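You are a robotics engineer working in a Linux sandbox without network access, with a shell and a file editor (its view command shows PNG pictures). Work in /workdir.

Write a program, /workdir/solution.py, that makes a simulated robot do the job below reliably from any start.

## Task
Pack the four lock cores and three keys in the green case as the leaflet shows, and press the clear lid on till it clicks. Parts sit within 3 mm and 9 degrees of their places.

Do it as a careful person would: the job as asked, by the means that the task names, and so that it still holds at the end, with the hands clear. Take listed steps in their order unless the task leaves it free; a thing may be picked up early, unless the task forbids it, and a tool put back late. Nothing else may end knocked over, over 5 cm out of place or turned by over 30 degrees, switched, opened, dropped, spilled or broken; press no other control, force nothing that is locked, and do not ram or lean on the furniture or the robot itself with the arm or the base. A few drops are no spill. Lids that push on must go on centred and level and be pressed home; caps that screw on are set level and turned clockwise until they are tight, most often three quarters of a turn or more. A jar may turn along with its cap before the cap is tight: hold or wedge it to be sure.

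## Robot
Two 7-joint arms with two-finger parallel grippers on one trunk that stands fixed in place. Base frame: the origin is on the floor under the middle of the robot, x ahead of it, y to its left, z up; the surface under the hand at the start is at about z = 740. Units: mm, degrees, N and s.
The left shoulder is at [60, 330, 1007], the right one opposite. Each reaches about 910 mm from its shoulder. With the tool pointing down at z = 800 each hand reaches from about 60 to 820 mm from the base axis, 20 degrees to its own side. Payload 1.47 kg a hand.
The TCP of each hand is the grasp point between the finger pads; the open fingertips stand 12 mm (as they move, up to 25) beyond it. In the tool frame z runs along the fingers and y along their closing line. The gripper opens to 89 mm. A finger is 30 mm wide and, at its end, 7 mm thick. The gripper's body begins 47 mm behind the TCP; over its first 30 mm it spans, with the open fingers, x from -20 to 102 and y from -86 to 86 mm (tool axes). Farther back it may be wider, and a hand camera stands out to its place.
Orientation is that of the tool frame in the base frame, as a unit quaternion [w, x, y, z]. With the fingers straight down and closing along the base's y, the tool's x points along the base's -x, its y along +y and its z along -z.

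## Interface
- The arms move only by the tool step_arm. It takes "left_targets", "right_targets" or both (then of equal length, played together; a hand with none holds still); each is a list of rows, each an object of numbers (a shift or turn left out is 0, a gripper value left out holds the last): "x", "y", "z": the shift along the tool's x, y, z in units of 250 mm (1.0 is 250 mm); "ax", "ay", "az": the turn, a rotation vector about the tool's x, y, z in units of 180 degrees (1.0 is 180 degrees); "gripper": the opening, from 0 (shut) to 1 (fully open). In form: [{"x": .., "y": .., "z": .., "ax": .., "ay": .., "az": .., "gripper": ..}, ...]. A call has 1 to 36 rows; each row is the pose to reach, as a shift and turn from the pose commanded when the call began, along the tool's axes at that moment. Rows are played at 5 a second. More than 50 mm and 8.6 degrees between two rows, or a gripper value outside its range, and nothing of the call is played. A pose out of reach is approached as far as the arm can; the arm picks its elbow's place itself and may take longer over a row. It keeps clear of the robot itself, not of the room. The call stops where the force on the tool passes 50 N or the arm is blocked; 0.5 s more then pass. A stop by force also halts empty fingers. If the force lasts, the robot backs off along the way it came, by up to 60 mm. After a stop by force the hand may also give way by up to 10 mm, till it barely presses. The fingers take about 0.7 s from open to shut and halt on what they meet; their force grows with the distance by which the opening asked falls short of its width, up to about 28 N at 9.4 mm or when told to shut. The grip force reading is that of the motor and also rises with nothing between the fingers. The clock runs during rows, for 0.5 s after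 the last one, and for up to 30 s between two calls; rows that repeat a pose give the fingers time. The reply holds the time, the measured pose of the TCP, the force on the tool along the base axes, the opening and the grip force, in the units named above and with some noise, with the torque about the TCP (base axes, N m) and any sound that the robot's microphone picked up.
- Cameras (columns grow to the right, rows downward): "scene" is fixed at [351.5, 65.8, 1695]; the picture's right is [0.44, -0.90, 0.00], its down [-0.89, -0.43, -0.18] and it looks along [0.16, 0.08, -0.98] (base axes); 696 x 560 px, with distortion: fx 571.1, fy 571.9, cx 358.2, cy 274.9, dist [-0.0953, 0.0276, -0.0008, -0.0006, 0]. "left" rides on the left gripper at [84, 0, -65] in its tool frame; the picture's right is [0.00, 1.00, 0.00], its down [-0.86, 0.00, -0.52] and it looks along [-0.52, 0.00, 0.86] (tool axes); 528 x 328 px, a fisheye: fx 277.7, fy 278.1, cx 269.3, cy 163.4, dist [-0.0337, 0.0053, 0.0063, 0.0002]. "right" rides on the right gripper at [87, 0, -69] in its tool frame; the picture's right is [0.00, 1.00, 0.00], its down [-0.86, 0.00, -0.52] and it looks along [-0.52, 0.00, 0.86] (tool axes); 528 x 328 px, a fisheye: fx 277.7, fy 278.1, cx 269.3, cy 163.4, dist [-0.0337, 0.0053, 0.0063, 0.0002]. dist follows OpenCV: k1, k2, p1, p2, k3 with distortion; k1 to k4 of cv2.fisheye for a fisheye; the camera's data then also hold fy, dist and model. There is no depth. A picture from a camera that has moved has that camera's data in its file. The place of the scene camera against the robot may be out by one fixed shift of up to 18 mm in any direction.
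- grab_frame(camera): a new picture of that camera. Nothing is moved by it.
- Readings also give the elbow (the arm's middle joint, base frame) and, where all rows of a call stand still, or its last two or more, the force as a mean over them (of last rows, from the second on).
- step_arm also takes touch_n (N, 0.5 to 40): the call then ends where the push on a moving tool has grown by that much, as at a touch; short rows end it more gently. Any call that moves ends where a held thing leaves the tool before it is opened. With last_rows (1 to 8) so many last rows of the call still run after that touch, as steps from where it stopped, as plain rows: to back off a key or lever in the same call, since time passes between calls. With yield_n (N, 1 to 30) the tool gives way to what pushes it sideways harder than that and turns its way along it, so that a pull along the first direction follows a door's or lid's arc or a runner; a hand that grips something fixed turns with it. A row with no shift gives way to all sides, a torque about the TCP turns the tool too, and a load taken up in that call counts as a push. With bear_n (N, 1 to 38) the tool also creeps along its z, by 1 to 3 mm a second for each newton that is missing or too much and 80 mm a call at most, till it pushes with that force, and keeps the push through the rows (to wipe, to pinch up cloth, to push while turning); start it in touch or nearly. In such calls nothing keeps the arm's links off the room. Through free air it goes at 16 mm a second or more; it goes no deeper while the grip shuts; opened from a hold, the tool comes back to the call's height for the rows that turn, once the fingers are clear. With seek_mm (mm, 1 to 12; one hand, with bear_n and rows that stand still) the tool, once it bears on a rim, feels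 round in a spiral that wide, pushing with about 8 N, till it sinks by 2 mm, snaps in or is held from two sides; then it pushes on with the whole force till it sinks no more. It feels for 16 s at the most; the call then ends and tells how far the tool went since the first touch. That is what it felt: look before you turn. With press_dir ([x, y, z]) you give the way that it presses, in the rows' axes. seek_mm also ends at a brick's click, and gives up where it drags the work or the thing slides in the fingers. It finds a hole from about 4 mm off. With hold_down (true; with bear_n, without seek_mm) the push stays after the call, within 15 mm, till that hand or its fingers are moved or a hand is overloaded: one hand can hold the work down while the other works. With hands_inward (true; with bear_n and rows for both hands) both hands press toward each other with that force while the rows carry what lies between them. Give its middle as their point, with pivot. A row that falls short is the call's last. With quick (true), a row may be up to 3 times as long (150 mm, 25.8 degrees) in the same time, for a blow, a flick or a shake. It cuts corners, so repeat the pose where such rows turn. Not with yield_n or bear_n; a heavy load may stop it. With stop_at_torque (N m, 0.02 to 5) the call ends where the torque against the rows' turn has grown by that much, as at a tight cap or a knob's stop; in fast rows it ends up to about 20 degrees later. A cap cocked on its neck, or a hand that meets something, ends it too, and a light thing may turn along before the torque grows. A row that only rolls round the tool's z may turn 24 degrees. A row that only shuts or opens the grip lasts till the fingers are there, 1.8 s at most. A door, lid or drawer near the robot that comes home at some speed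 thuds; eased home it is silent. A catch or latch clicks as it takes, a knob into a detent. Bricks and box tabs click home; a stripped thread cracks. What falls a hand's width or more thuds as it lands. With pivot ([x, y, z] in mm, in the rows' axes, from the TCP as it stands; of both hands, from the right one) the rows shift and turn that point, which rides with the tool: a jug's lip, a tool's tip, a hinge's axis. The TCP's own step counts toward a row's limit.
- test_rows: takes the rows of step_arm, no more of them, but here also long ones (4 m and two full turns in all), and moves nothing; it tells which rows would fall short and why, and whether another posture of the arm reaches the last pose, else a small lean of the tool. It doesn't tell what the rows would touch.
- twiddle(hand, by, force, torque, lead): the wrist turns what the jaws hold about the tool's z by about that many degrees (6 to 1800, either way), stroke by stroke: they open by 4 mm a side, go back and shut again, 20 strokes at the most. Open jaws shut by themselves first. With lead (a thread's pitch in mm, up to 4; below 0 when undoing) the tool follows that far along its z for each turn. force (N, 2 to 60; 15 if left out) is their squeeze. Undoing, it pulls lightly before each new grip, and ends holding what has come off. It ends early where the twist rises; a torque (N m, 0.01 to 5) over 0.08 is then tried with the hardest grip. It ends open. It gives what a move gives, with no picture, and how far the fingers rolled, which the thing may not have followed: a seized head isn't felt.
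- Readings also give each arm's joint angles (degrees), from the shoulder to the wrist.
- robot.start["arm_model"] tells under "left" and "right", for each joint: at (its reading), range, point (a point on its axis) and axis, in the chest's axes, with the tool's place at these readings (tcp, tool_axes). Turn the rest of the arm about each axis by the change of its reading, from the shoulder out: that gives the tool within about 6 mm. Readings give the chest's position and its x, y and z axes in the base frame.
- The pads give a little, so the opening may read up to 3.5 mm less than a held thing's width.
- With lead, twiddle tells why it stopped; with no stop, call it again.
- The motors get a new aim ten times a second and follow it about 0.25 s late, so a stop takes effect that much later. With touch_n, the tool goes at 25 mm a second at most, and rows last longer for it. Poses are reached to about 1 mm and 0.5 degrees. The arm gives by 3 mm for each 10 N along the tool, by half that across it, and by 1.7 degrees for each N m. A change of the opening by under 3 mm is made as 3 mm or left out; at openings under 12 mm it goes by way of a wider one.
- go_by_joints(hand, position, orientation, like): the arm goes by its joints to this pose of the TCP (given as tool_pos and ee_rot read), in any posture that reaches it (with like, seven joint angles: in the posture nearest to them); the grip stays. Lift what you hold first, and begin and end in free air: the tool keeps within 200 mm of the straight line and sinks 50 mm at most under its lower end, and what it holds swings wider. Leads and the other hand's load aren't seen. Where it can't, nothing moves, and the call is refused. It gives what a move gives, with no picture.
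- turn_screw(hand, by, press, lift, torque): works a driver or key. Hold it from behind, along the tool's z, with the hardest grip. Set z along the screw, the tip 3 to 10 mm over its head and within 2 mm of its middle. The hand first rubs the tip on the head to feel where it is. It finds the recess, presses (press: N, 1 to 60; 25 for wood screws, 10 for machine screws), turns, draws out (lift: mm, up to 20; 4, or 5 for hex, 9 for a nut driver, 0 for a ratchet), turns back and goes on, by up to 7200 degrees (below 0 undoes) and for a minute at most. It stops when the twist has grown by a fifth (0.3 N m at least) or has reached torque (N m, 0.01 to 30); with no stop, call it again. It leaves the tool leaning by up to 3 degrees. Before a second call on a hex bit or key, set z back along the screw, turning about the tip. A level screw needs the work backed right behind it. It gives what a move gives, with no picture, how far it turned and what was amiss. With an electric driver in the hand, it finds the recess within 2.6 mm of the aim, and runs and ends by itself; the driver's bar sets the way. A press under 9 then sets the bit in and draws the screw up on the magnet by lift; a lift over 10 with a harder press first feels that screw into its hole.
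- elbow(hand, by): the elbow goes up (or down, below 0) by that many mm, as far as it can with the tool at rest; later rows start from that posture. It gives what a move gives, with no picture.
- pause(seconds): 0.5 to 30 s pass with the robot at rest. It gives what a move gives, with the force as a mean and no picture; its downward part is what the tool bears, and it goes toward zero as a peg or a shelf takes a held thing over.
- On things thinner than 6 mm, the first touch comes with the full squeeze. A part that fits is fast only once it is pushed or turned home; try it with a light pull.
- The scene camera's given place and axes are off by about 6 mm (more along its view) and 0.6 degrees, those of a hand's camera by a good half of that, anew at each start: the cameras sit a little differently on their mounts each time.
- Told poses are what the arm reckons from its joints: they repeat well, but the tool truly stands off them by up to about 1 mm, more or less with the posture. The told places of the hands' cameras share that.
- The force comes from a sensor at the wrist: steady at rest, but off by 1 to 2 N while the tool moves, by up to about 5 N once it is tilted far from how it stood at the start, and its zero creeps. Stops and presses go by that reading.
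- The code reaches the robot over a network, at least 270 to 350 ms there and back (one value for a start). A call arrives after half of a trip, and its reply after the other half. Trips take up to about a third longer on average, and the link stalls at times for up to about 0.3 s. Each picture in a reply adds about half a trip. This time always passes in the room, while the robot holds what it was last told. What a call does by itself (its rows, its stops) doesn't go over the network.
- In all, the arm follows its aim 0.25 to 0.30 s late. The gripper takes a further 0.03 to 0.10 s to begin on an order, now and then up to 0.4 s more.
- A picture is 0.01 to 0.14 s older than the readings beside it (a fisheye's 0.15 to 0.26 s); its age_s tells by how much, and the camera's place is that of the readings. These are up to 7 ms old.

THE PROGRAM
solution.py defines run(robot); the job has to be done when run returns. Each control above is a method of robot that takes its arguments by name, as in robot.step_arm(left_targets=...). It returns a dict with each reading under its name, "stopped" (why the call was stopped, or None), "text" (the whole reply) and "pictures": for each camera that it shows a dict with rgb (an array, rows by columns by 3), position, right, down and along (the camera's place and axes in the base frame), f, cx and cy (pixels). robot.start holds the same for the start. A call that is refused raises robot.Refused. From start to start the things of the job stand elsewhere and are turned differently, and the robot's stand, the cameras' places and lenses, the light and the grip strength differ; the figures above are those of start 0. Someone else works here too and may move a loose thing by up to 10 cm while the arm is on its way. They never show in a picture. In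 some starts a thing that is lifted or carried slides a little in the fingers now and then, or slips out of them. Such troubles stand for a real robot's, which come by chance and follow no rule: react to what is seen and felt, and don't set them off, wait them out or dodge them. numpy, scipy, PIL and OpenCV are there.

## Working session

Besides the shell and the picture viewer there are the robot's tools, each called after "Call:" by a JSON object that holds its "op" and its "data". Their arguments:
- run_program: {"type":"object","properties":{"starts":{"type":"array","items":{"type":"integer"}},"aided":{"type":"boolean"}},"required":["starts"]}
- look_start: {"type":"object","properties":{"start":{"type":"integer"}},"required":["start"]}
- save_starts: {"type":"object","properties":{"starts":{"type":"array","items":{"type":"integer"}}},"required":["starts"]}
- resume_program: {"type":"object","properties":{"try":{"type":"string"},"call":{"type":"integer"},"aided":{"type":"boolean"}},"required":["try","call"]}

Start 0 reads:
clock: 0.0
left_tool_pos: [509.9, 415.5, 1001.9]
left_ee_rot: [0.0, 0.0, 1.0, 0.0]
left_force: [0.0, 0.0, 0.0]
left_moment: [0.0, 0.0, 0.0]
left_gripper_width: 88.8
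left_finger_force: 0.1
left_joint angles: [-23.8, -3.5, 12.7, 115.0, 0.8, 68.4, 168.5]
left_elbow: [95.0, 333.0, 1303.0]
right_tool_pos: [473.5, -135.8, 1049.4]
right_ee_rot: [0.001, 0.001, 1.0, 0.0]
right_force: [0.0, 0.0, 0.0]
right_moment: [0.0, 0.0, 0.0]
right_gripper_width: 88.8
right_finger_force: 0.0
right_joint angles: [25.3, -4.4, -0.2, 108.4, -0.1, 76.0, -154.7]
right_elbow: [87.0, -317.0, 1302.9]
chest position: [-0.1, -0.0, 1007.0]
chest axes: [[1.0, 0.0, 0.0], [0.0, 1.0, 0.0], [0.0, 0.0, 1.0]]
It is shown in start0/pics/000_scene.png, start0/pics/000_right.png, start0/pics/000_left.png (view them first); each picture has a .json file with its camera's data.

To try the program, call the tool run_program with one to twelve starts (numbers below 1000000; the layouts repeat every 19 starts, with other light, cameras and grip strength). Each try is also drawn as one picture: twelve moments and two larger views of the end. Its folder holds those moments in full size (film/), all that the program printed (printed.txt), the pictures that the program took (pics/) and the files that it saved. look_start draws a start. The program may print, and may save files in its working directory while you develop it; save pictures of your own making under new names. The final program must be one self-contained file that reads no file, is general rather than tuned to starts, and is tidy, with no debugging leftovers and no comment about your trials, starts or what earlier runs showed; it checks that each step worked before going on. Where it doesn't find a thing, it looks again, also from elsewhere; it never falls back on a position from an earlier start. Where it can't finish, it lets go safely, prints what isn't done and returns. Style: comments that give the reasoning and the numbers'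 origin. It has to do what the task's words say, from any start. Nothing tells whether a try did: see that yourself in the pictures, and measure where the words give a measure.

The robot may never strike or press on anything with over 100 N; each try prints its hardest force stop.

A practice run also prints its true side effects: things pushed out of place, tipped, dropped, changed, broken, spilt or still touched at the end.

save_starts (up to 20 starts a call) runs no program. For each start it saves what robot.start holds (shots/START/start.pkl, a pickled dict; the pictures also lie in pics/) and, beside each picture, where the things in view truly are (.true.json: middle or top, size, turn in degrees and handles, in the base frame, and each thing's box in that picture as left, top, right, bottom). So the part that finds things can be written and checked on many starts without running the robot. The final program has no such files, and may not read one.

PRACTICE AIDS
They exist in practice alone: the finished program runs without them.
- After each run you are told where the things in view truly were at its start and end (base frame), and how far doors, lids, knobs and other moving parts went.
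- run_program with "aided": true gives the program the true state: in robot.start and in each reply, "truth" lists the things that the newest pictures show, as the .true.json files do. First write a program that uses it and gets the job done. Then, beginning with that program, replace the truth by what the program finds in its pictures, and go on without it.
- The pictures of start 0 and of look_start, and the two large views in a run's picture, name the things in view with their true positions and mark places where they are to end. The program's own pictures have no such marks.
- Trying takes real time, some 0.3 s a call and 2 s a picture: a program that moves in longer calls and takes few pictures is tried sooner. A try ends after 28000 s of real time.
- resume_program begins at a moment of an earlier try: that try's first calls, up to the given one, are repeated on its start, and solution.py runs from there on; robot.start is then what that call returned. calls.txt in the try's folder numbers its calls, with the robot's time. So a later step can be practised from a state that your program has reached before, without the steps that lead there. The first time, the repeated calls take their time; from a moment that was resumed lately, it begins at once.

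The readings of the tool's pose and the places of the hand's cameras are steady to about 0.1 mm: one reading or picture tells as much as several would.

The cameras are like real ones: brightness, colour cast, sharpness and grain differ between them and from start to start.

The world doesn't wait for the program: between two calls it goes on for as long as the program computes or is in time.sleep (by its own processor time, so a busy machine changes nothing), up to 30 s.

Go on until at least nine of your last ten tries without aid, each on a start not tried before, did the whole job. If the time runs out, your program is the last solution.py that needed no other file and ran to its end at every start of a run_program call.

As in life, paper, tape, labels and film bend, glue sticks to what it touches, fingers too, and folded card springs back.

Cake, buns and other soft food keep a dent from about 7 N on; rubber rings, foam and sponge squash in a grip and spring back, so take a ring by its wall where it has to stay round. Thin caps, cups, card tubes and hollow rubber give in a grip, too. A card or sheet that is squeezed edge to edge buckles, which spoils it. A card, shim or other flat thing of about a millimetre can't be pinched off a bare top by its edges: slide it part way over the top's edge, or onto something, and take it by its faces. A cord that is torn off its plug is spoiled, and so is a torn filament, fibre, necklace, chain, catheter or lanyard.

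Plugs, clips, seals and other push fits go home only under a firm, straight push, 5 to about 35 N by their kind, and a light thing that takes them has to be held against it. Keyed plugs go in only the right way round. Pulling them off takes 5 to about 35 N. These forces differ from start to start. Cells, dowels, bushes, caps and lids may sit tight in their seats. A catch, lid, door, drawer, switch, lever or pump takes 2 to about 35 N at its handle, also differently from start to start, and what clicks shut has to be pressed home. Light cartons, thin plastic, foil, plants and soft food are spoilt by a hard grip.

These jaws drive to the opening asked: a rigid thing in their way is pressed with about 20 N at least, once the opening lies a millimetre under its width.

```bash
cd /workdir; ls -laR . | head -50; cat start0/pics/*.json; nproc; python3 -c "import cv2, scipy, numpy; print(cv2.__version__, scipy.__version__, numpy.__version__)"; pip list 2>/dev/null
```

```text
.:
total 16
drwxr-xr-x  4 agent agent 4096 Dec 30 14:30 .
drwxr-xr-x 22 root  root  4096 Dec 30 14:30 ..
drwxr-xr-x  2 agent agent 4096 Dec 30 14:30 pics
drwxr-xr-x  3 agent agent 4096 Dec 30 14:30 start0

./pics:
total 8
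drwxr-xr-x 2 agent agent 4096 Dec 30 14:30 .
drwxr-xr-x 4 agent agent 4096 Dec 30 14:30 ..

./start0:
total 12
drwxr-xr-x 3 agent agent 4096 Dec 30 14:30 .
drwxr-xr-x 4 agent agent 4096 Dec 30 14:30 ..
drwxr-xr-x 2 agent agent 4096 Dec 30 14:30 pics

./start0/pics:
total 1020
drwxr-xr-x 2 agent agent   4096 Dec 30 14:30 .
drwxr-xr-x 3 agent agent   4096 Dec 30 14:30 ..
-rw-r--r-- 1 agent agent    267 Jan  1  1970 000_left.json
-rw-r--r-- 1 agent agent 256241 Jan  1  1970 000_left.png
-rw-r--r-- 1 agent agent    268 Jan  1  1970 000_right.json
-rw-r--r-- 1 agent agent 261006 Jan  1  1970 000_right.png
-rw-r--r-- 1 agent agent    274 Jan  1  1970 000_scene.json
-rw-r--r-- 1 agent agent 502916 Jan  1  1970 000_scene.png
{"position": [426.1, 415.5, 1066.4], "right": [0.0012, 1.0, 0.0011], "down": [0.856, -0.0016, 0.5169], "along": [0.5169, 0.0004, -0.856], "f": 277.7, "cx": 269.3, "cy": 163.4, "fy": 278.1, "dist": [-0.0337, 0.0053, 0.0063, 0.0002], "model": "fisheye", "age_s": 0.225}{"position": [386.6, -134.6, 1119.0], "right": [0.0023, 1.0, 0.0013], "down": [0.8555, -0.0026, 0.5177], "along": [0.5178, -0.0, -0.8556], "f": 277.7, "cx": 269.3, "cy": 163.4, "fy": 278.1, "dist": [-0.0337, 0.0053, 0.0063, 0.0002], "model": "fisheye", "age_s": 0.249}{"position": [351.5, 65.8, 1695.0], "right": [0.4353, -0.9003, 0.0], "down": [-0.8861, -0.4284, -0.1769], "along": [0.1592, 0.077, -0.9842], "f": 571.1, "cx": 358.2, "cy": 274.9, "fy": 571.9, "dist": [-0.0953, 0.0276, -0.0008, -0.0006, 0], "model": "radial", "age_s": 0.086}2
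4.12.0 1.16.1 2.3.5
```

View /workdir/start0/pics/000_scene.png

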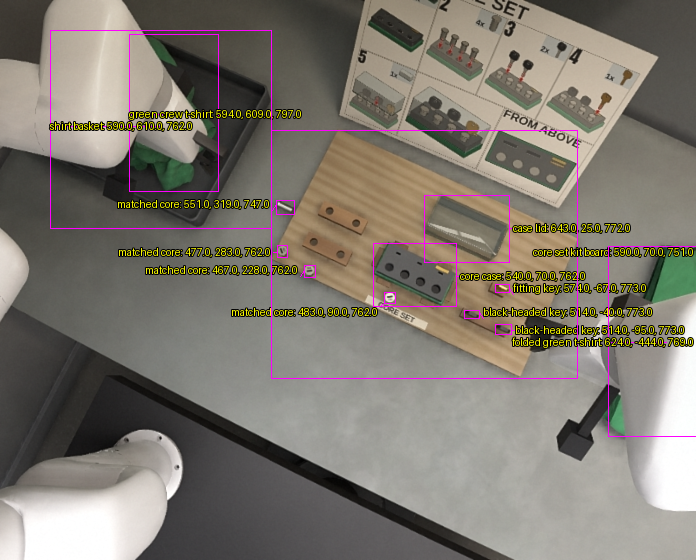

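View /workdir/start0/pics/000_right.png

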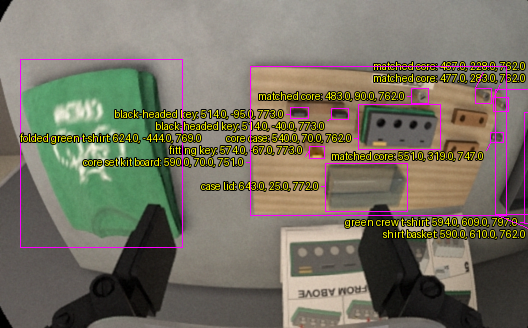

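View /workdir/start0/pics/000_left.png

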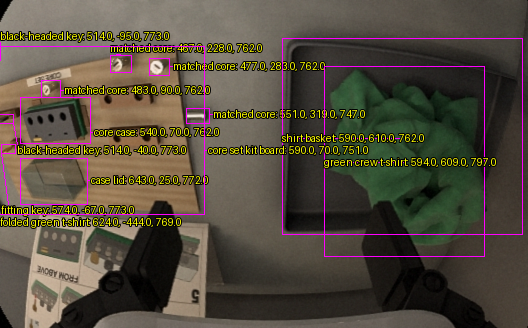

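Call:
{"op": "save_starts", "data": {"starts": [0,1,2,3,4,5,6,7,8,9,10,11,12,13,14,15,16,17,18]}}

```text
shots/0: start.pkl, pics/000_scene.true.json, pics/000_right.true.json, pics/000_left.true.json
shots/1: start.pkl, pics/000_scene.true.json, pics/000_right.true.json, pics/000_left.true.json
shots/2: start.pkl, pics/000_scene.true.json, pics/000_right.true.json, pics/000_left.true.json
shots/3: start.pkl, pics/000_scene.true.json, pics/000_right.true.json, pics/000_left.true.json
shots/4: start.pkl, pics/000_scene.true.json, pics/000_right.true.json, pics/000_left.true.json
shots/5: start.pkl, pics/000_scene.true.json, pics/000_right.true.json, pics/000_left.true.json
shots/6: start.pkl, pics/000_scene.true.json, pics/000_right.true.json, pics/000_left.true.json
shots/7: start.pkl, pics/000_scene.true.json, pics/000_right.true.json, pics/000_left.true.json
shots/8: start.pkl, pics/000_scene.true.json, pics/000_right.true.json, pics/000_left.true.json
shots/9: start.pkl, pics/000_scene.true.json, pics/000_right.true.json, pics/000_left.true.json
shots/10: start.pkl, pics/000_scene.true.json, pics/000_right.true.json, pics/000_left.true.json
shots/11: start.pkl, pics/000_scene.true.json, pics/000_right.true.json, pics/000_left.true.json
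shots/12: start.pkl, pics/000_scene.true.json, pics/000_right.true.json, pics/000_left.true.json
shots/13: start.pkl, pics/000_scene.true.json, pics/000_right.true.json, pics/000_left.true.json
shots/14: start.pkl, pics/000_scene.true.json, pics/000_right.true.json, pics/000_left.true.json
shots/15: start.pkl, pics/000_scene.true.json, pics/000_right.true.json, pics/000_left.true.json
shots/16: start.pkl, pics/000_scene.true.json, pics/000_right.true.json, pics/000_left.true.json
shots/17: start.pkl, pics/000_scene.true.json, pics/000_right.true.json, pics/000_left.true.json
shots/18: start.pkl, pics/000_scene.true.json, pics/000_right.true.json, pics/000_left.true.json
```

```bash
cd /workdir; ls shots/0 shots/0/pics; cat shots/0/pics/000_scene.true.json; python3 -c "
import pickle
d=pickle.load(open('shots/0/start.pkl','rb'))
for k,v in d.items():
    if k=='pictures':
        for c,p in v.items(): print(c,{a:(b if a!='rgb' else b.shape) for a,b in p.items()})
    else: print(k,repr(v))
"
```

```text
shots/0:
pics
start.pkl

shots/0/pics:
000_left.json
000_left.png
000_left.true.json
000_right.json
000_right.png
000_right.true.json
000_scene.json
000_scene.png
000_scene.true.json
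{"time_s": 0.0, "things": [{"name": "matched core", "centre": [477.0, 283.0, 762.0], "size": [17.0, 17.0, 27.0], "yaw": 47.0, "tilt": 0, "foot_top_z": [749.0, 776.0], "box": [277, 245, 287, 257]}, {"name": "matched core", "centre": [467.0, 228.0, 762.0], "size": [17.0, 17.0, 27.0], "yaw": 121.0, "tilt": 0, "foot_top_z": [749.0, 776.0], "box": [304, 265, 315, 277]}, {"name": "matched core", "centre": [551.0, 319.0, 747.0], "size": [17.0, 17.0, 27.0], "yaw": -3.0, "tilt": 84, "foot_top_z": [734.0, 760.0], "box": [276, 200, 294, 214]}, {"name": "matched core", "centre": [483.0, 90.0, 762.0], "size": [17.0, 17.0, 27.0], "yaw": -57.0, "tilt": 0, "foot_top_z": [749.0, 776.0], "box": [384, 292, 395, 303]}, {"name": "black-headed key", "centre": [514.0, -40.0, 773.0], "size": [22.0, 5.0, 48.0], "yaw": -90.0, "tilt": 3, "foot_top_z": [749.0, 797.0], "box": [464, 310, 479, 318]}, {"name": "black-headed key", "centre": [514.0, -95.0, 773.0], "size": [22.0, 5.0, 48.0], "yaw": -90.0, "tilt": 3, "foot_top_z": [749.0, 797.0], "box": [495, 324, 511, 334]}, {"name": "fitting key", "centre": [574.0, -67.0, 773.0], "size": [22.0, 3.0, 48.0], "yaw": -90.0, "tilt": 3, "foot_top_z": [749.0, 797.0], "box": [495, 284, 509, 292]}, {"name": "case lid", "centre": [643.0, 25.0, 772.0], "size": [125.0, 59.0, 47.0], "yaw": -89.0, "tilt": 0, "foot_top_z": [749.0, 796.0], "box": [424, 195, 509, 262]}, {"name": "green crew t-shirt", "centre": [594.0, 609.0, 797.0], "corners": [[487.0, 520.0, 754.0], [628.0, 496.0, 751.0], [680.0, 691.0, 847.0], [505.0, 726.0, 757.0]], "top_z": 895.0, "own_corners": [[503.0, 645.0, 746.0], [542.0, 615.0, 745.0], [487.0, 520.0, 754.0], [505.0, 580.0, 745.0]], "lies_open": 0.11, "neck": [632.0, 604.0, 841.0], "box": [129, 34, 218, 191]}, {"name": "shirt basket", "centre":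 [590.0, 610.0, 762.0], "size": [352.0, 272.0, 45.0], "yaw": 90.0, "tilt": 0, "foot_top_z": [740.0, 785.0], "box": [50, 30, 271, 228]}, {"name": "core case", "centre": [540.0, 70.0, 762.0], "size": [125.0, 59.0, 27.0], "yaw": -90.0, "tilt": 0, "foot_top_z": [749.0, 776.0], "box": [373, 243, 456, 306]}, {"name": "core set kit board", "centre": [590.0, 70.0, 751.0], "size": [460.0, 260.0, 23.0], "yaw": -90.0, "tilt": 0, "foot_top_z": [740.0, 763.0], "box": [271, 130, 577, 378]}, {"name": "folded green t-shirt", "centre": [624.0, -444.0, 769.0], "size": [286.0, 372.0, 20.0], "yaw": -89.0, "tilt": 0, "foot_top_z": [760.0, 779.0], "box": [608, 246, 725, 436]}]}stopped None
text 'clock: 0.0\nleft_tool_pos: [509.9, 415.5, 1001.9]\nleft_ee_rot: [0.0, 0.0, 1.0, 0.0]\nleft_force: [0.0, 0.0, 0.0]\nleft_moment: [0.0, 0.0, 0.0]\nleft_gripper_width: 88.8\nleft_finger_force: 0.1\nleft_joint angles: [-23.8, -3.5, 12.7, 115.0, 0.8, 68.4, 168.5]\nleft_elbow: [95.0, 333.0, 1303.0]\nright_tool_pos: [473.5, -135.8, 1049.4]\nright_ee_rot: [0.001, 0.001, 1.0, 0.0]\nright_force: [0.0, 0.0, 0.0]\nright_moment: [0.0, 0.0, 0.0]\nright_gripper_width: 88.8\nright_finger_force: 0.0\nright_joint angles: [25.3, -4.4, -0.2, 108.4, -0.1, 76.0, -154.7]\nright_elbow: [87.0, -317.0, 1302.9]\nchest position: [-0.1, -0.0, 1007.0]\nchest axes: [[1.0, 0.0, 0.0], [0.0, 1.0, 0.0], [0.0, 0.0, 1.0]]'
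clock 0.0
left_tool_pos [509.9, 415.5, 1001.9]
left_ee_rot [0.0, 0.0, 1.0, 0.0]
left_force [0.0, 0.0, 0.0]
left_moment [0.0, 0.0, 0.0]
left_gripper_width 88.8
left_finger_force 0.1
left_joint angles [-23.8, -3.5, 12.7, 115.0, 0.8, 68.4, 168.5]
left_elbow [95.0, 333.0, 1303.0]
right_tool_pos [473.5, -135.8, 1049.4]
right_ee_rot [0.001, 0.001, 1.0, 0.0]
right_force [0.0, 0.0, 0.0]
right_moment [0.0, 0.0, 0.0]
right_gripper_width 88.8
right_finger_force 0.0
right_joint angles [25.3, -4.4, -0.2, 108.4, -0.1, 76.0, -154.7]
right_elbow [87.0, -317.0, 1302.9]
chest position [-0.1, -0.0, 1007.0]
chest axes [[1.0, 0.0, 0.0], [0.0, 1.0, 0.0], [0.0, 0.0, 1.0]]
scene {'position': array([ 351.5,   65.8, 1695. ]), 'right': array([ 0.4353, -0.9003,  0.    ]), 'down': array([-0.8861, -0.4284, -0.1769]), 'along': array([ 0.1592,  0.077 , -0.9842]), 'f': 571.1, 'cx': 358.2, 'cy': 274.9, 'fy': 571.9, 'dist': array([-0.0953,  0.0276, -0.0008, -0.0006,  0.    ]), 'model': 'radial', 'age_s': 0.086, 'rgb': (560, 696, 3)}
right {'position': array([ 386.6, -134.6, 1119. ]), 'right': array([0.0023, 1.    , 0.0013]), 'down': array([ 0.8555, -0.0026,  0.5177]), 'along': array([ 0.5178, -0.    , -0.8556]), 'f': 277.7, 'cx': 269.3, 'cy': 163.4, 'fy': 278.1, 'dist': array([-0.0337,  0.0053,  0.0063,  0.0002]), 'model': 'fisheye', 'age_s': 0.249, 'rgb': (328, 528, 3)}
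left {'position': array([ 426.1,  415.5, 1066.4]), 'right': array([0.0012, 1.    , 0.0011]), 'down': array([ 0.856 , -0.0016,  0.5169]), 'along': array([ 5.169e-01,  4.000e-04, -8.560e-01]), 'f': 277.7, 'cx': 269.3, 'cy': 163.4, 'fy': 278.1, 'dist': array([-0.0337,  0.0053,  0.0063,  0.0002]), 'model': 'fisheye', 'age_s': 0.225, 'rgb': (328, 528, 3)}
arm_model {'left': {'at': [-23.8, -3.47, 12.71, 114.99, 0.84, 68.41, 168.54], 'range': [[-175.0, 175.0], [-116.0, 118.0], [-175.0, 175.0], [-3.0, 181.0], [-175.0, 175.0], [-95.0, 178.0], [-175.0, 175.0]], 'point': [[60.0, 330.0, 0.0], [60.0, 330.0, 0.0], [43.8, 322.8, 292.5], [95.2, 332.9, 295.6], [435.5, 400.5, 241.5], [435.5, 400.5, 241.5], [510.0, 415.5, 144.5]], 'axis': [[0.0, 0.0, -1.0], [-0.4035, 0.915, 0.0], [0.0554, 0.0244, -0.9982], [-0.1927, 0.9812, 0.0133], [-0.9113, -0.184, 0.3682], [-0.198, 0.9802, -0.0003], [0.0002, 0.0004, 1.0]], 'slides': [False, False, False, False, False, False, False], 'tcp': [510.0, 415.5, -5.3], 'tool_axes': [[-1.0, 0.0006, 0.0002], [0.0006, 1.0, -0.0004], [-0.0002, -0.0004, -1.0]]}, 'right': {'at': [25.32, -4.45, -0.15, 108.35, -0.05, 76.04, -154.72], 'range': [[-175.0, 175.0], [-116.0, 118.0], [-175.0, 175.0], [-3.0, 181.0], [-175.0, 175.0], [-95.0, 178.0], [-175.0, 175.0]], 'point': [[60.0, -330.0, 0.0], [60.0, -330.0, 0.0], [39.5, -339.7, 292.1], [86.8, -317.5, 296.2], [404.6, -168.1, 289.1], [404.6, -168.1, 289.1], [473.5, -135.8, 192.2]], 'axis': [[0.0, 0.0, 1.0], [-0.4277, 0.9039, 0.0], [-0.0701, -0.0332, 0.997], [-0.4253, 0.905, 0.0002], [0.8785, 0.4129, -0.2403], [-0.4255, 0.9049, -0.0007], [0.0011, -0.0002, -1.0]], 'slides': [False, False, False, False, False, False, False], 'tcp': [473.6, -135.8, 42.4], 'tool_axes': [[-1.0, 0.0018, -0.0011], [0.0018, 1.0, -0.0002], [0.0011, -0.0002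, -1.0]]}}
```

```bash
cd /workdir; mkdir -p v; python3 -c "
from PIL import Image
ims=[Image.open(f'shots/{i}/pics/000_scene.png') for i in range(19)]
for k in range(0,19,6):
    W=Image.new('RGB',(696*3,560*2))
    for j,im in enumerate(ims[k:k+6]): W.paste(im,((j%3)*696,(j//3)*560))
    W.save(f'v/sheet{k}.png')
ims[0].crop((260,0,680,390)).resize((1680,1560),Image.BICUBIC).save('v/z0.png')
"
```

```text
(no output)
```

View /workdir/v/z0.png

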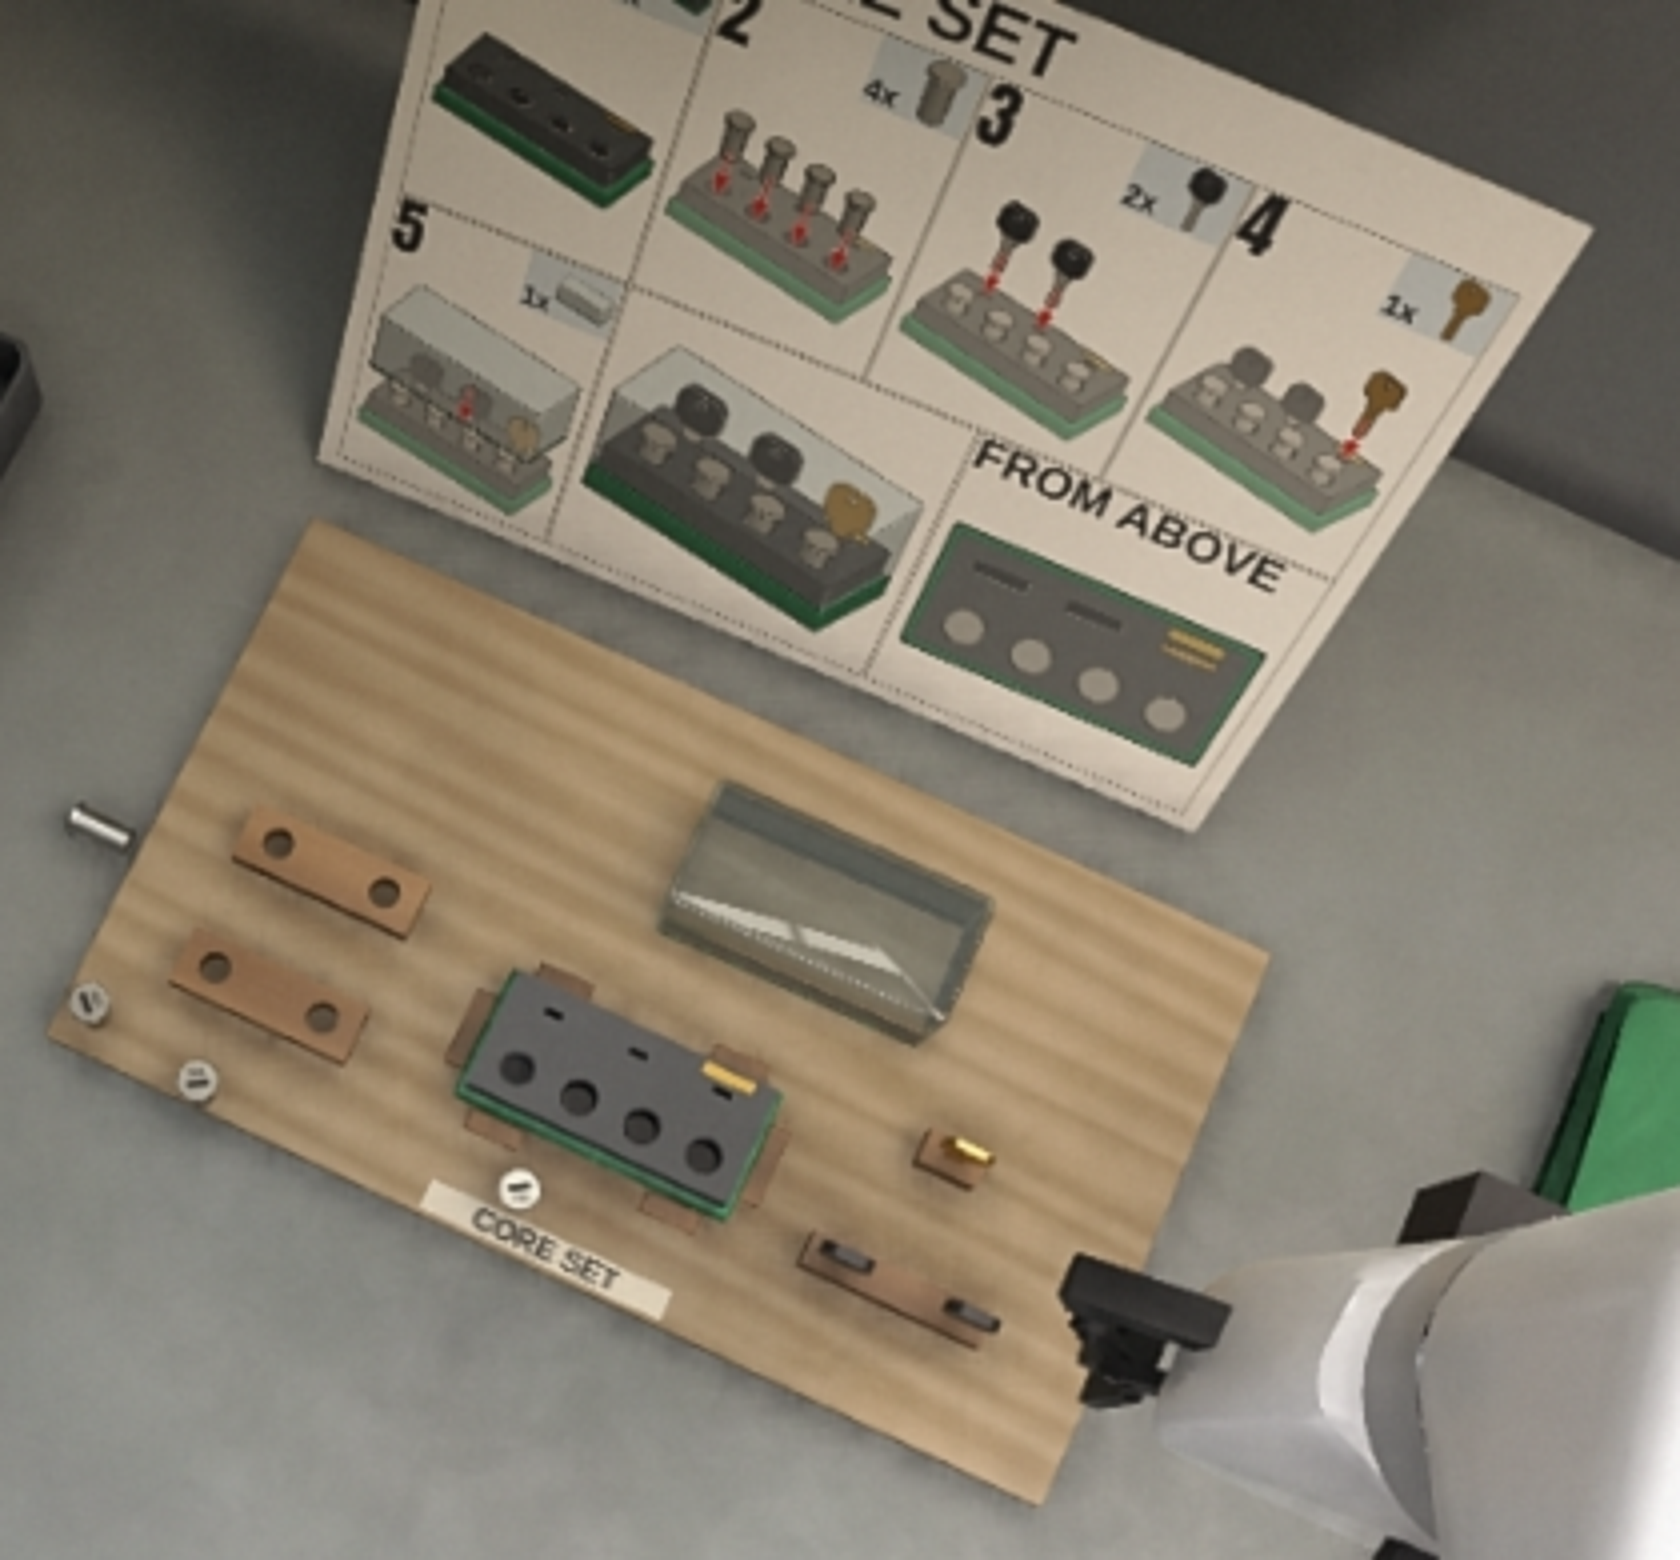

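View /workdir/v/sheet0.png

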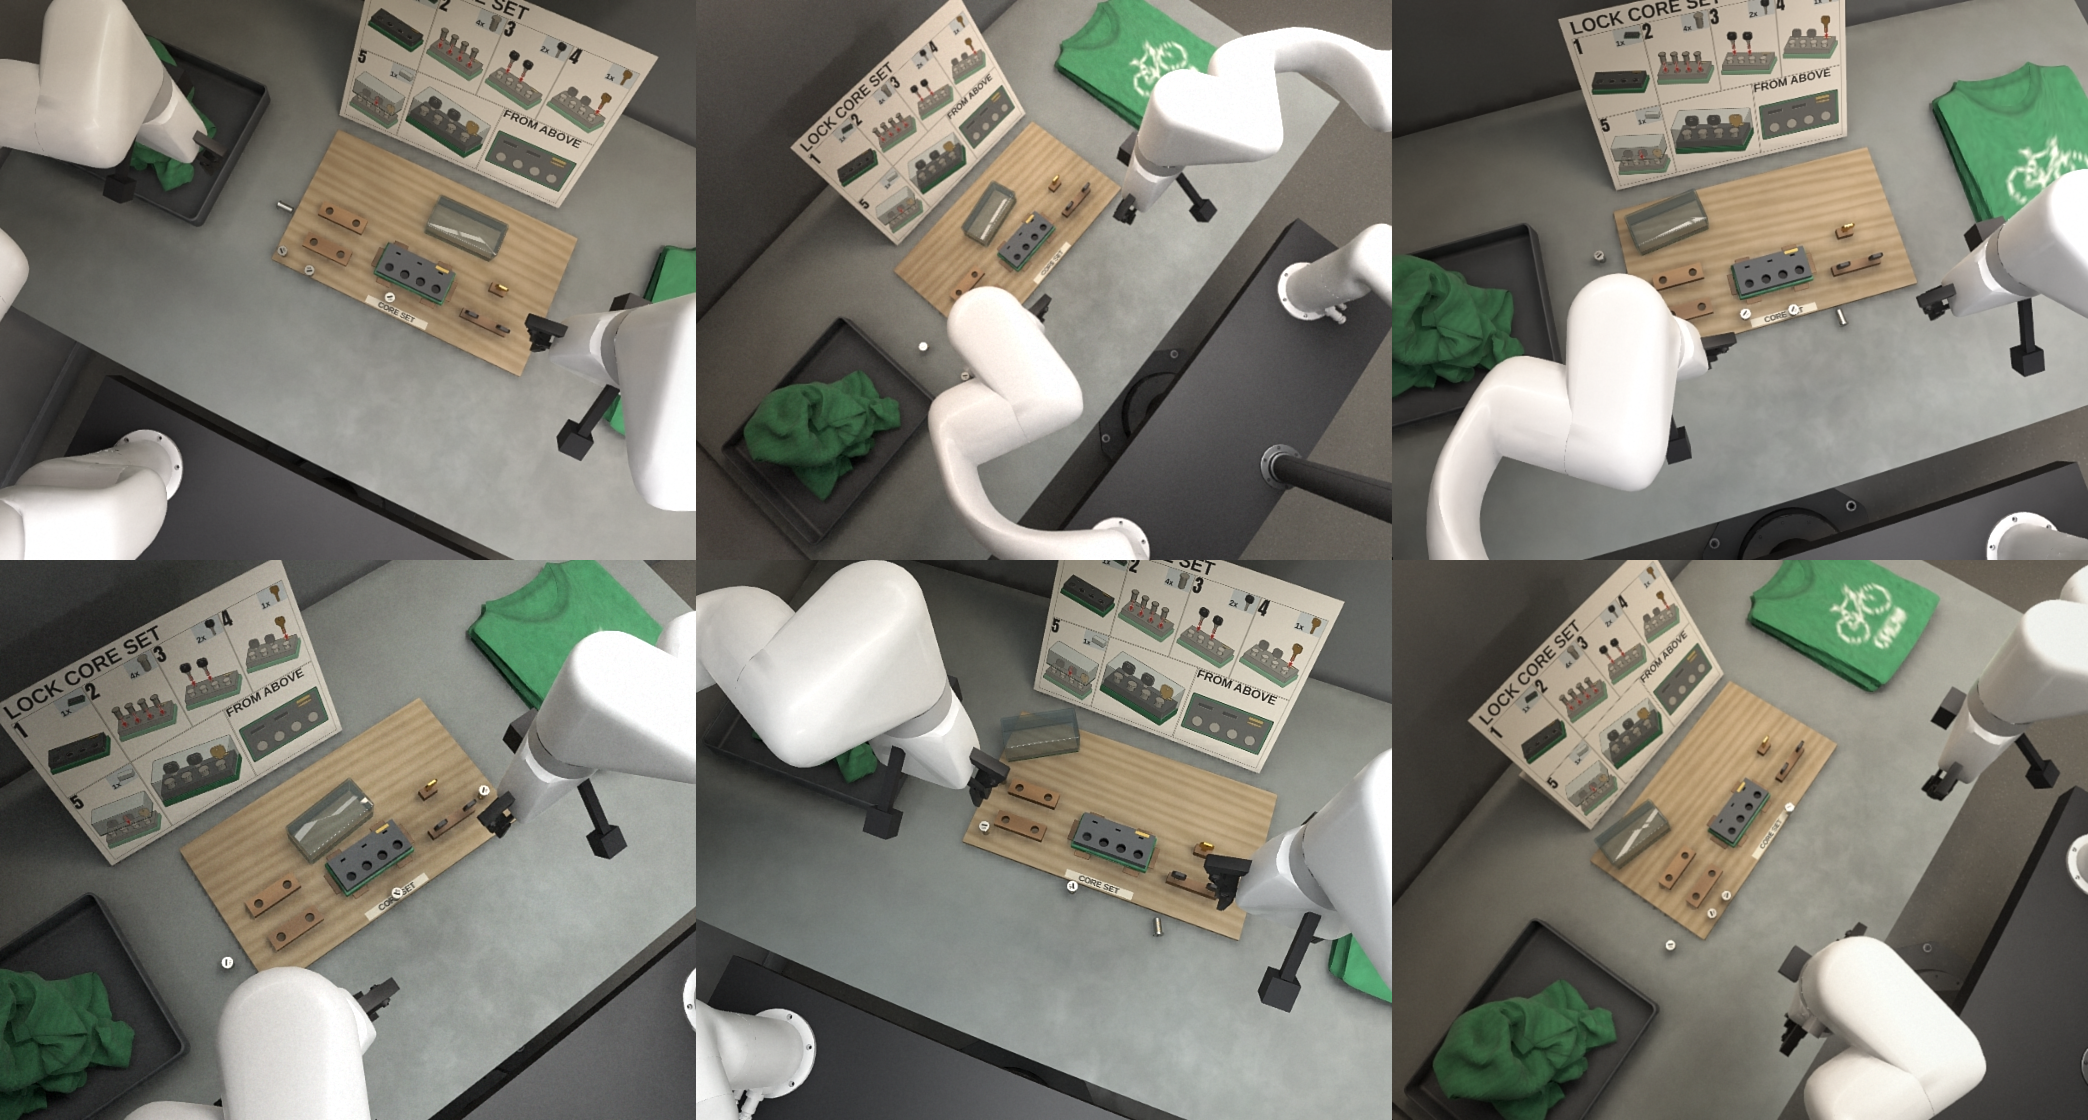

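```bash
cd /workdir; python3 -c "
import json,pickle
for i in range(19):
    T={}
    d=pickle.load(open(f'shots/{i}/start.pkl','rb'))
    print('==',i,d['left_tool_pos'],d['right_tool_pos'],d['chest position'],'cam',d['pictures']['scene']['position'])
    seen=[]
    for c in ['scene','left','right']:
        for t in json.load(open(f'shots/{i}/pics/000_{c}.true.json'))['things']:
            k=(t['name'],tuple(t.get('centre',[])))
            if k in seen: continue
            seen.append(k)
            n=t['name']
            if any(s in n for s in ['core','key','lid']):
                print('  ',n[:12],[int(v) for v in t['centre']],[int(v) for v in t['size']] if 'case' in n or 'board' in n else '',int(t['yaw']),t['tilt'],'' if c=='scene' else c,end=';')
            else: print(' *',n,[int(v) for v in t['centre']],end=';')
    print()
"
```

```text
== 0 [509.9, 415.5, 1001.9] [473.5, -135.8, 1049.4] [-0.1, -0.0, 1007.0] cam [ 351.5   65.8 1695. ]
   matched core [477, 283, 762]  47 0 ;   matched core [467, 228, 762]  121 0 ;   matched core [551, 319, 747]  -3 84 ;   matched core [483, 90, 762]  -57 0 ;   black-headed [514, -40, 773]  -90 3 ;   black-headed [514, -95, 773]  -90 3 ;   fitting key [574, -67, 773]  -90 3 ;   case lid [643, 25, 772] [125, 59, 47] -89 0 ; * green crew t-shirt [594, 609, 797]; * shirt basket [590, 610, 762];   core case [540, 70, 762] [125, 59, 27] -90 0 ;   core set kit [590, 70, 751] [460, 260, 23] -90 0 ; * folded green t-shirt [624, -444, 769];
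== 1 [432.6, 164.5, 1025.0] [434.1, -161.9, 1005.3] [0.0, 0.0, 1007.0] cam [ 357.2  174.1 1724.1]
   matched core [500, 263, 753]  -137 0 ;   matched core [605, 274, 753]  62 0 ;   matched core [504, 223, 753]  -69 0 ;   matched core [586, 187, 762]  -63 0 ;   black-headed [564, -140, 773]  -90 3 ;   black-headed [564, -195, 773]  -90 3 ;   fitting key [624, -167, 773]  -90 3 ;   case lid [686, -23, 772] [125, 59, 47] -80 0 ;   core case [590, -30, 762] [125, 59, 27] -90 0 ;   core set kit [640, -30, 751] [460, 260, 23] -90 0 ;
== 2 [451.7, 100.6, 994.1] [434.0, -270.1, 1003.6] [-0.0, 0.2, 1006.9] cam [ 354.3   34.5 1677.4]
   matched core [532, -19, 762]  -50 0 ;   matched core [489, -168, 747]  -95 84 ;   matched core [693, 187, 753]  120 0 ;   matched core [518, -94, 762]  -39 0 ;   black-headed [564, -190, 773]  -90 3 ;   black-headed [564, -245, 773]  -90 3 ;   fitting key [624, -217, 773]  -90 3 ;   case lid [716, 64, 772] [125, 59, 47] -82 0 ;   core case [590, -80, 762] [125, 59, 27] -90 0 ;   core set kit [640, -80, 751] [460, 260, 23] -90 0 ;
== 3 [347.0, 181.2, 1102.0] [431.5, -165.7, 1018.0] [-0.2, -0.1, 1007.1] cam [ 328.   156.4 1712.1]
   matched core [478, 217, 753]  -21 0 ;   matched core [522, -233, 762]  -48 0 ;   matched core [527, 228, 753]  -33 0 ;   matched core [469, -28, 762]  42 0 ;   black-headed [514, -140, 773]  -90 3 ;   black-headed [514, -195, 773]  -90 3 ;   fitting key [574, -167, 773]  -90 3 ;   case lid [617, -12, 772] [125, 59, 47] 95 0 ;   core case [540, -30, 762] [125, 59, 27] -90 0 ;   core set kit [590, -30, 751] [460, 260, 23] -90 0 ;
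== 4 [433.5, 162.4, 1059.0] [411.0, -212.9, 1070.0] [0.1, -0.0, 1007.0] cam [ 213.1  -69.2 1652.1]
   matched core [488, 169, 762]  -79 0 ;   matched core [581, 177, 762]  -165 0 ;   matched core [447, 6, 753]  -153 0 ;   matched core [437, -136, 747]  -3 84 ;   black-headed [514, -140, 773]  -90 3 ;   black-headed [514, -195, 773]  -90 3 ;   fitting key [574, -167, 773]  -90 3 ;   case lid [673, 146, 772] [125, 59, 47] -60 0 ;   core case [540, -30, 762] [125, 59, 27] -90 0 ;   core set kit [590, -30, 751] [460, 260, 23] -90 0 ;
== 5 [426.6, 180.0, 1006.4] [432.3, -165.4, 1050.2] [0.2, -0.2, 1007.1] cam [ 493.4  245.  1687.5]
   matched core [622, 155, 762]  -34 0 ;   matched core [615, -85, 762]  -122 0 ;   matched core [651, 240, 753]  -142 0 ;   matched core [619, 115, 762]  117 0 ;   black-headed [664, -140, 773]  -90 3 ;   black-headed [664, -195, 773]  -90 3 ;   fitting key [724, -167, 773]  -90 3 ;   case lid [824, 117, 772] [125, 59, 47] 73 0 ;   core case [690, -30, 762] [125, 59, 27] -90 0 ;
== 6 [419.6, 194.5, 1039.8] [394.2, -242.1, 1048.0] [0.1, 0.0, 1006.9] cam [ 349.1  -88.4 1756.4]
   matched core [447, -32, 753]  -33 0 ;   matched core [652, 311, 753]  23 0 ;   matched core [452, 91, 747]  -161 84 ;   matched core [463, 199, 762]  -162 0 ;   black-headed [514, -90, 773]  -90 3 ;   black-headed [514, -145, 773]  -90 3 ;   fitting key [574, -117, 773]  -90 3 ;   case lid [649, -66, 772] [125, 59, 47] -117 0 ;   core case [540, 20, 762] [125, 59, 27] -90 0 ;   core set kit [590, 20, 751] [460, 260, 23] -90 0 ; * folded green t-shirt [624, -494, 769];
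== 7 [453.3, 93.6, 1032.8] [358.4, -158.2, 1089.8] [-0.1, 0.1, 1007.0] cam [ 339.  -217.4 1693.2]
   matched core [615, 172, 753]  -180 0 ;   matched core [465, 77, 762]  102 0 ;   matched core [446, 32, 747]  116 84 ;   matched core [536, 49, 762]  -66 0 ;   black-headed [514, -190, 773]  -90 3 ;   black-headed [514, -245, 773]  -90 3 ;   fitting key [574, -217, 773]  -90 3 ;   case lid [636, -228, 772] [125, 59, 47] 96 0 ;   core case [540, -80, 762] [125, 59, 27] -90 0 ;   core set kit [590, -80, 751] [460, 260, 23] -90 0 ;
== 8 [382.5, 85.2, 1084.4] [409.4, -215.8, 1080.6] [0.0, -0.1, 1007.1] cam [ 418.3    9.9 1687.2]
   matched core [576, -212, 762]  -138 0 ;   matched core [786, 167, 753]  72 0 ;   matched core [630, 174, 747]  -165 84 ;   matched core [595, 51, 762]  157 0 ;   black-headed [614, -190, 773]  -90 3 ;   black-headed [614, -245, 773]  -90 3 ;   fitting key [674, -217, 773]  -90 3 ;   case lid [743, -9, 772] [125, 59, 47] 85 0 ;   core case [640, -80, 762] [125, 59, 27] -90 0 ;
== 9 [371.0, 126.1, 1091.4] [401.7, -229.7, 1050.1] [-0.1, -0.0, 1007.1] cam [ 480.3 -299.  1672.8]
   matched core [574, 129, 753]  172 0 ;   matched core [642, -223, 762]  87 0 ;   matched core [561, -5, 762]  15 0 ;   matched core [606, 181, 753]  145 0 ;   black-headed [614, -240, 773]  -90 3 ;   black-headed [614, -295, 773]  -90 3 ;   fitting key [674, -267, 773]  -90 3 ;   case lid [779, -106, 772] [125, 59, 47] -108 0 ;   core case [640, -130, 762] [125, 59, 27] -90 0 ;   core set kit [690, -130, 751] [460, 260, 23] -90 0 ;
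== 10 [450.3, 106.4, 1044.1] [410.0, -214.6, 1092.9] [0.0, 0.1, 1007.1] cam [ 479.   -66.8 1695.7]
   matched core [738, 207, 753]  93 0 ;   matched core [570, -228, 762]  32 0 ;   matched core [583, -86, 762]  157 0 ;   matched core [655, 178, 753]  -3 0 ;   black-headed [614, -190, 773]  -90 3 ;   black-headed [614, -245, 773]  -90 3 ;   fitting key [674, -217, 773]  -90 3 ;   case lid [748, -18, 772] [125, 59, 47] 52 0 ;   core case [640, -80, 762] [125, 59, 27] -90 0 ;   core set kit [690, -80, 751] [460, 260, 23] -90 0 ;
== 11 [436.8, 152.1, 1006.1] [415.6, -203.6, 1045.2] [-0.1, -0.0, 1006.9] cam [ 413.7 -222.2 1697.5]
   matched core [528, 113, 762]  -117 0 ;   matched core [551, -284, 762]  -168 0 ;   matched core [519, 208, 753]  -28 0 ;   matched core [528, 26, 762]  95 0 ;   black-headed [564, -190, 773]  -90 3 ;   black-headed [564, -245, 773]  -90 3 ;   fitting key [624, -217, 773]  -90 3 ;   case lid [731, 10, 772] [125, 59, 47] 46 0 ;   core case [590, -80, 762] [125, 59, 27] -90 0 ;   core set kit [640, -80, 751] [460, 260, 23] -90 0 ; * green crew t-shirt [644, 459, 797]; * shirt basket [640, 460, 762];
== 12 [438.1, 149.4, 1056.5] [405.5, -222.6, 1080.3] [0.1, 0.0, 1007.0] cam [ 384.2 -194.4 1684.2]
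   matched core [492, 81, 762]  93 0 ;   matched core [468, -123, 762]  123 0 ;   matched core [549, 161, 762]  103 0 ;   matched core [496, 235, 753]  -146 0 ;   black-headed [514, -140, 773]  -90 3 ;   black-headed [514, -195, 773]  -90 3 ;   fitting key [574, -167, 773]  -90 3 ;   case lid [689, 23, 772] [125, 59, 47] 75 0 ;   core case [540, -30, 762] [125, 59, 27] -90 0 ;   core set kit [590, -30, 751] [460, 260, 23] -90 0 ;
== 13 [399.7, 232.9, 1067.9] [457.7, -659.5, 1066.8] [0.0, -0.1, 1006.9] cam [ 439.3 -324.8 1848.7]
   matched core [600, 213, 753]  -46 0 ;   matched core [624, 126, 762]  -43 0 ;   matched core [616, 163, 762]  80 0 ;   matched core [748, 271, 747]  -175 84 ;   black-headed [664, -90, 773]  -90 3 ;   black-headed [664, -145, 773]  -90 3 ;   fitting key [724, -117, 773]  -90 3 ;   case lid [824, 135, 772] [125, 59, 47] 168 0 ;
== 14 [353.6, 169.9, 1100.7] [415.4, -204.0, 1051.5] [-0.0, 0.0, 1007.0] cam [ 369.    51.3 1739.1]
   matched core [466, 143, 762]  16 0 ;   matched core [464, 223, 753]  73 0 ;   matched core [533, 180, 762]  -56 0 ;   matched core [475, 51, 762]  -102 0 ;   black-headed [514, -140, 773]  -90 3 ;   black-headed [514, -195, 773]  -90 3 ;   fitting key [574, -167, 773]  -90 3 ;   case lid [661, 107, 772] [125, 59, 47] 105 0 ;   core case [540, -30, 762] [125, 59, 27] -90 0 ;   core set kit [590, -30, 751] [460, 260, 23] -90 0 ;
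== 15 [454.5, 85.3, 1020.3] [451.2, -293.1, 1010.2] [0.0, -0.0, 1007.0] cam [ 199.7  242.6 2015.8]
   matched core [550, 202, 753]  37 0 ;   matched core [519, 129, 762]  -151 0 ;   matched core [461, -56, 762]  97 0 ;   matched core [449, -270, 753]  149 0 ;   black-headed [514, -190, 773]  -90 3 ;   black-headed [514, -245, 773]  -90 3 ;   fitting key [574, -217, 773]  -90 3 ;   case lid [673, -8, 772] [125, 59, 47] -29 0 ;   core case [540, -80, 762] [125, 59, 27] -90 0 ;   core set kit [590, -80, 751] [460, 260, 23] -90 0 ; * folded green t-shirt [624, -594, 769]; * folded green t-shirt [641, -589, 749];
== 16 [424.0, 185.0, 1063.9] [432.0, -164.4, 1058.3] [0.1, 0.1, 1007.0] cam [ 385.8  -52.6 1696. ]
   matched core [538, -71, 762]  3 0 ;   matched core [496, 122, 753]  -161 0 ;   matched core [597, 317, 753]  1 0 ;   matched core [535, 293, 753]  -27 0 ;   black-headed [564, -90, 773]  -90 3 ;   black-headed [564, -145, 773]  -90 3 ;   fitting key [624, -117, 773]  -90 3 ;   case lid [761, 92, 772] [125, 59, 47] 92 0 ;   core case [590, 20, 762] [125, 59, 27] -90 0 ;   core set kit [640, 20, 751] [460, 260, 23] -90 0 ;
== 17 [573.3, 271.1, 994.8] [376.7, -106.7, 1102.2] [-0.1, -0.1, 1006.9] cam [ 104.4  340.8 1987.6]
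   matched core [623, 268, 753]  175 0 ;   matched core [492, 135, 762]  -112 0 ;   matched core [445, 3, 753]  -5 0 ;   matched core [550, -92, 762]  5 0 ;   black-headed [514, -90, 773]  -90 3 ;   black-headed [514, -145, 773]  -90 3 ;   fitting key [574, -117, 773]  -90 3 ;   case lid [699, 125, 772] [125, 59, 47] 85 0 ;   core case [540, 20, 762] [125, 59, 27] -90 0 ;   core set kit [590, 20, 751] [460, 260, 23] -90 0 ; * green crew t-shirt [594, 559, 797]; * shirt basket [590, 560, 762];   core set lea [862, 5, 873]  -91 0 ;
== 18 [451.8, 99.9, 995.1] [393.2, -243.7, 1051.3] [-0.1, 0.1, 1006.8] cam [ 367.2 -213.2 1670.3]
   matched core [514, 3, 762]  -16 0 ;   matched core [627, 179, 753]  163 0 ;   matched core [536, -110, 762]  -31 0 ;   matched core [518, -44, 762]  40 0 ;   black-headed [564, -190, 773]  -90 3 ;   black-headed [564, -245, 773]  -90 3 ;   fitting key [624, -217, 773]  -90 3 ;   case lid [734, -161, 772] [125, 59, 47] -76 0 ;   core case [590, -80, 762] [125, 59, 27] -90 0 ;   core set kit [640, -80, 751] [460, 260, 23] -90 0 ;
```

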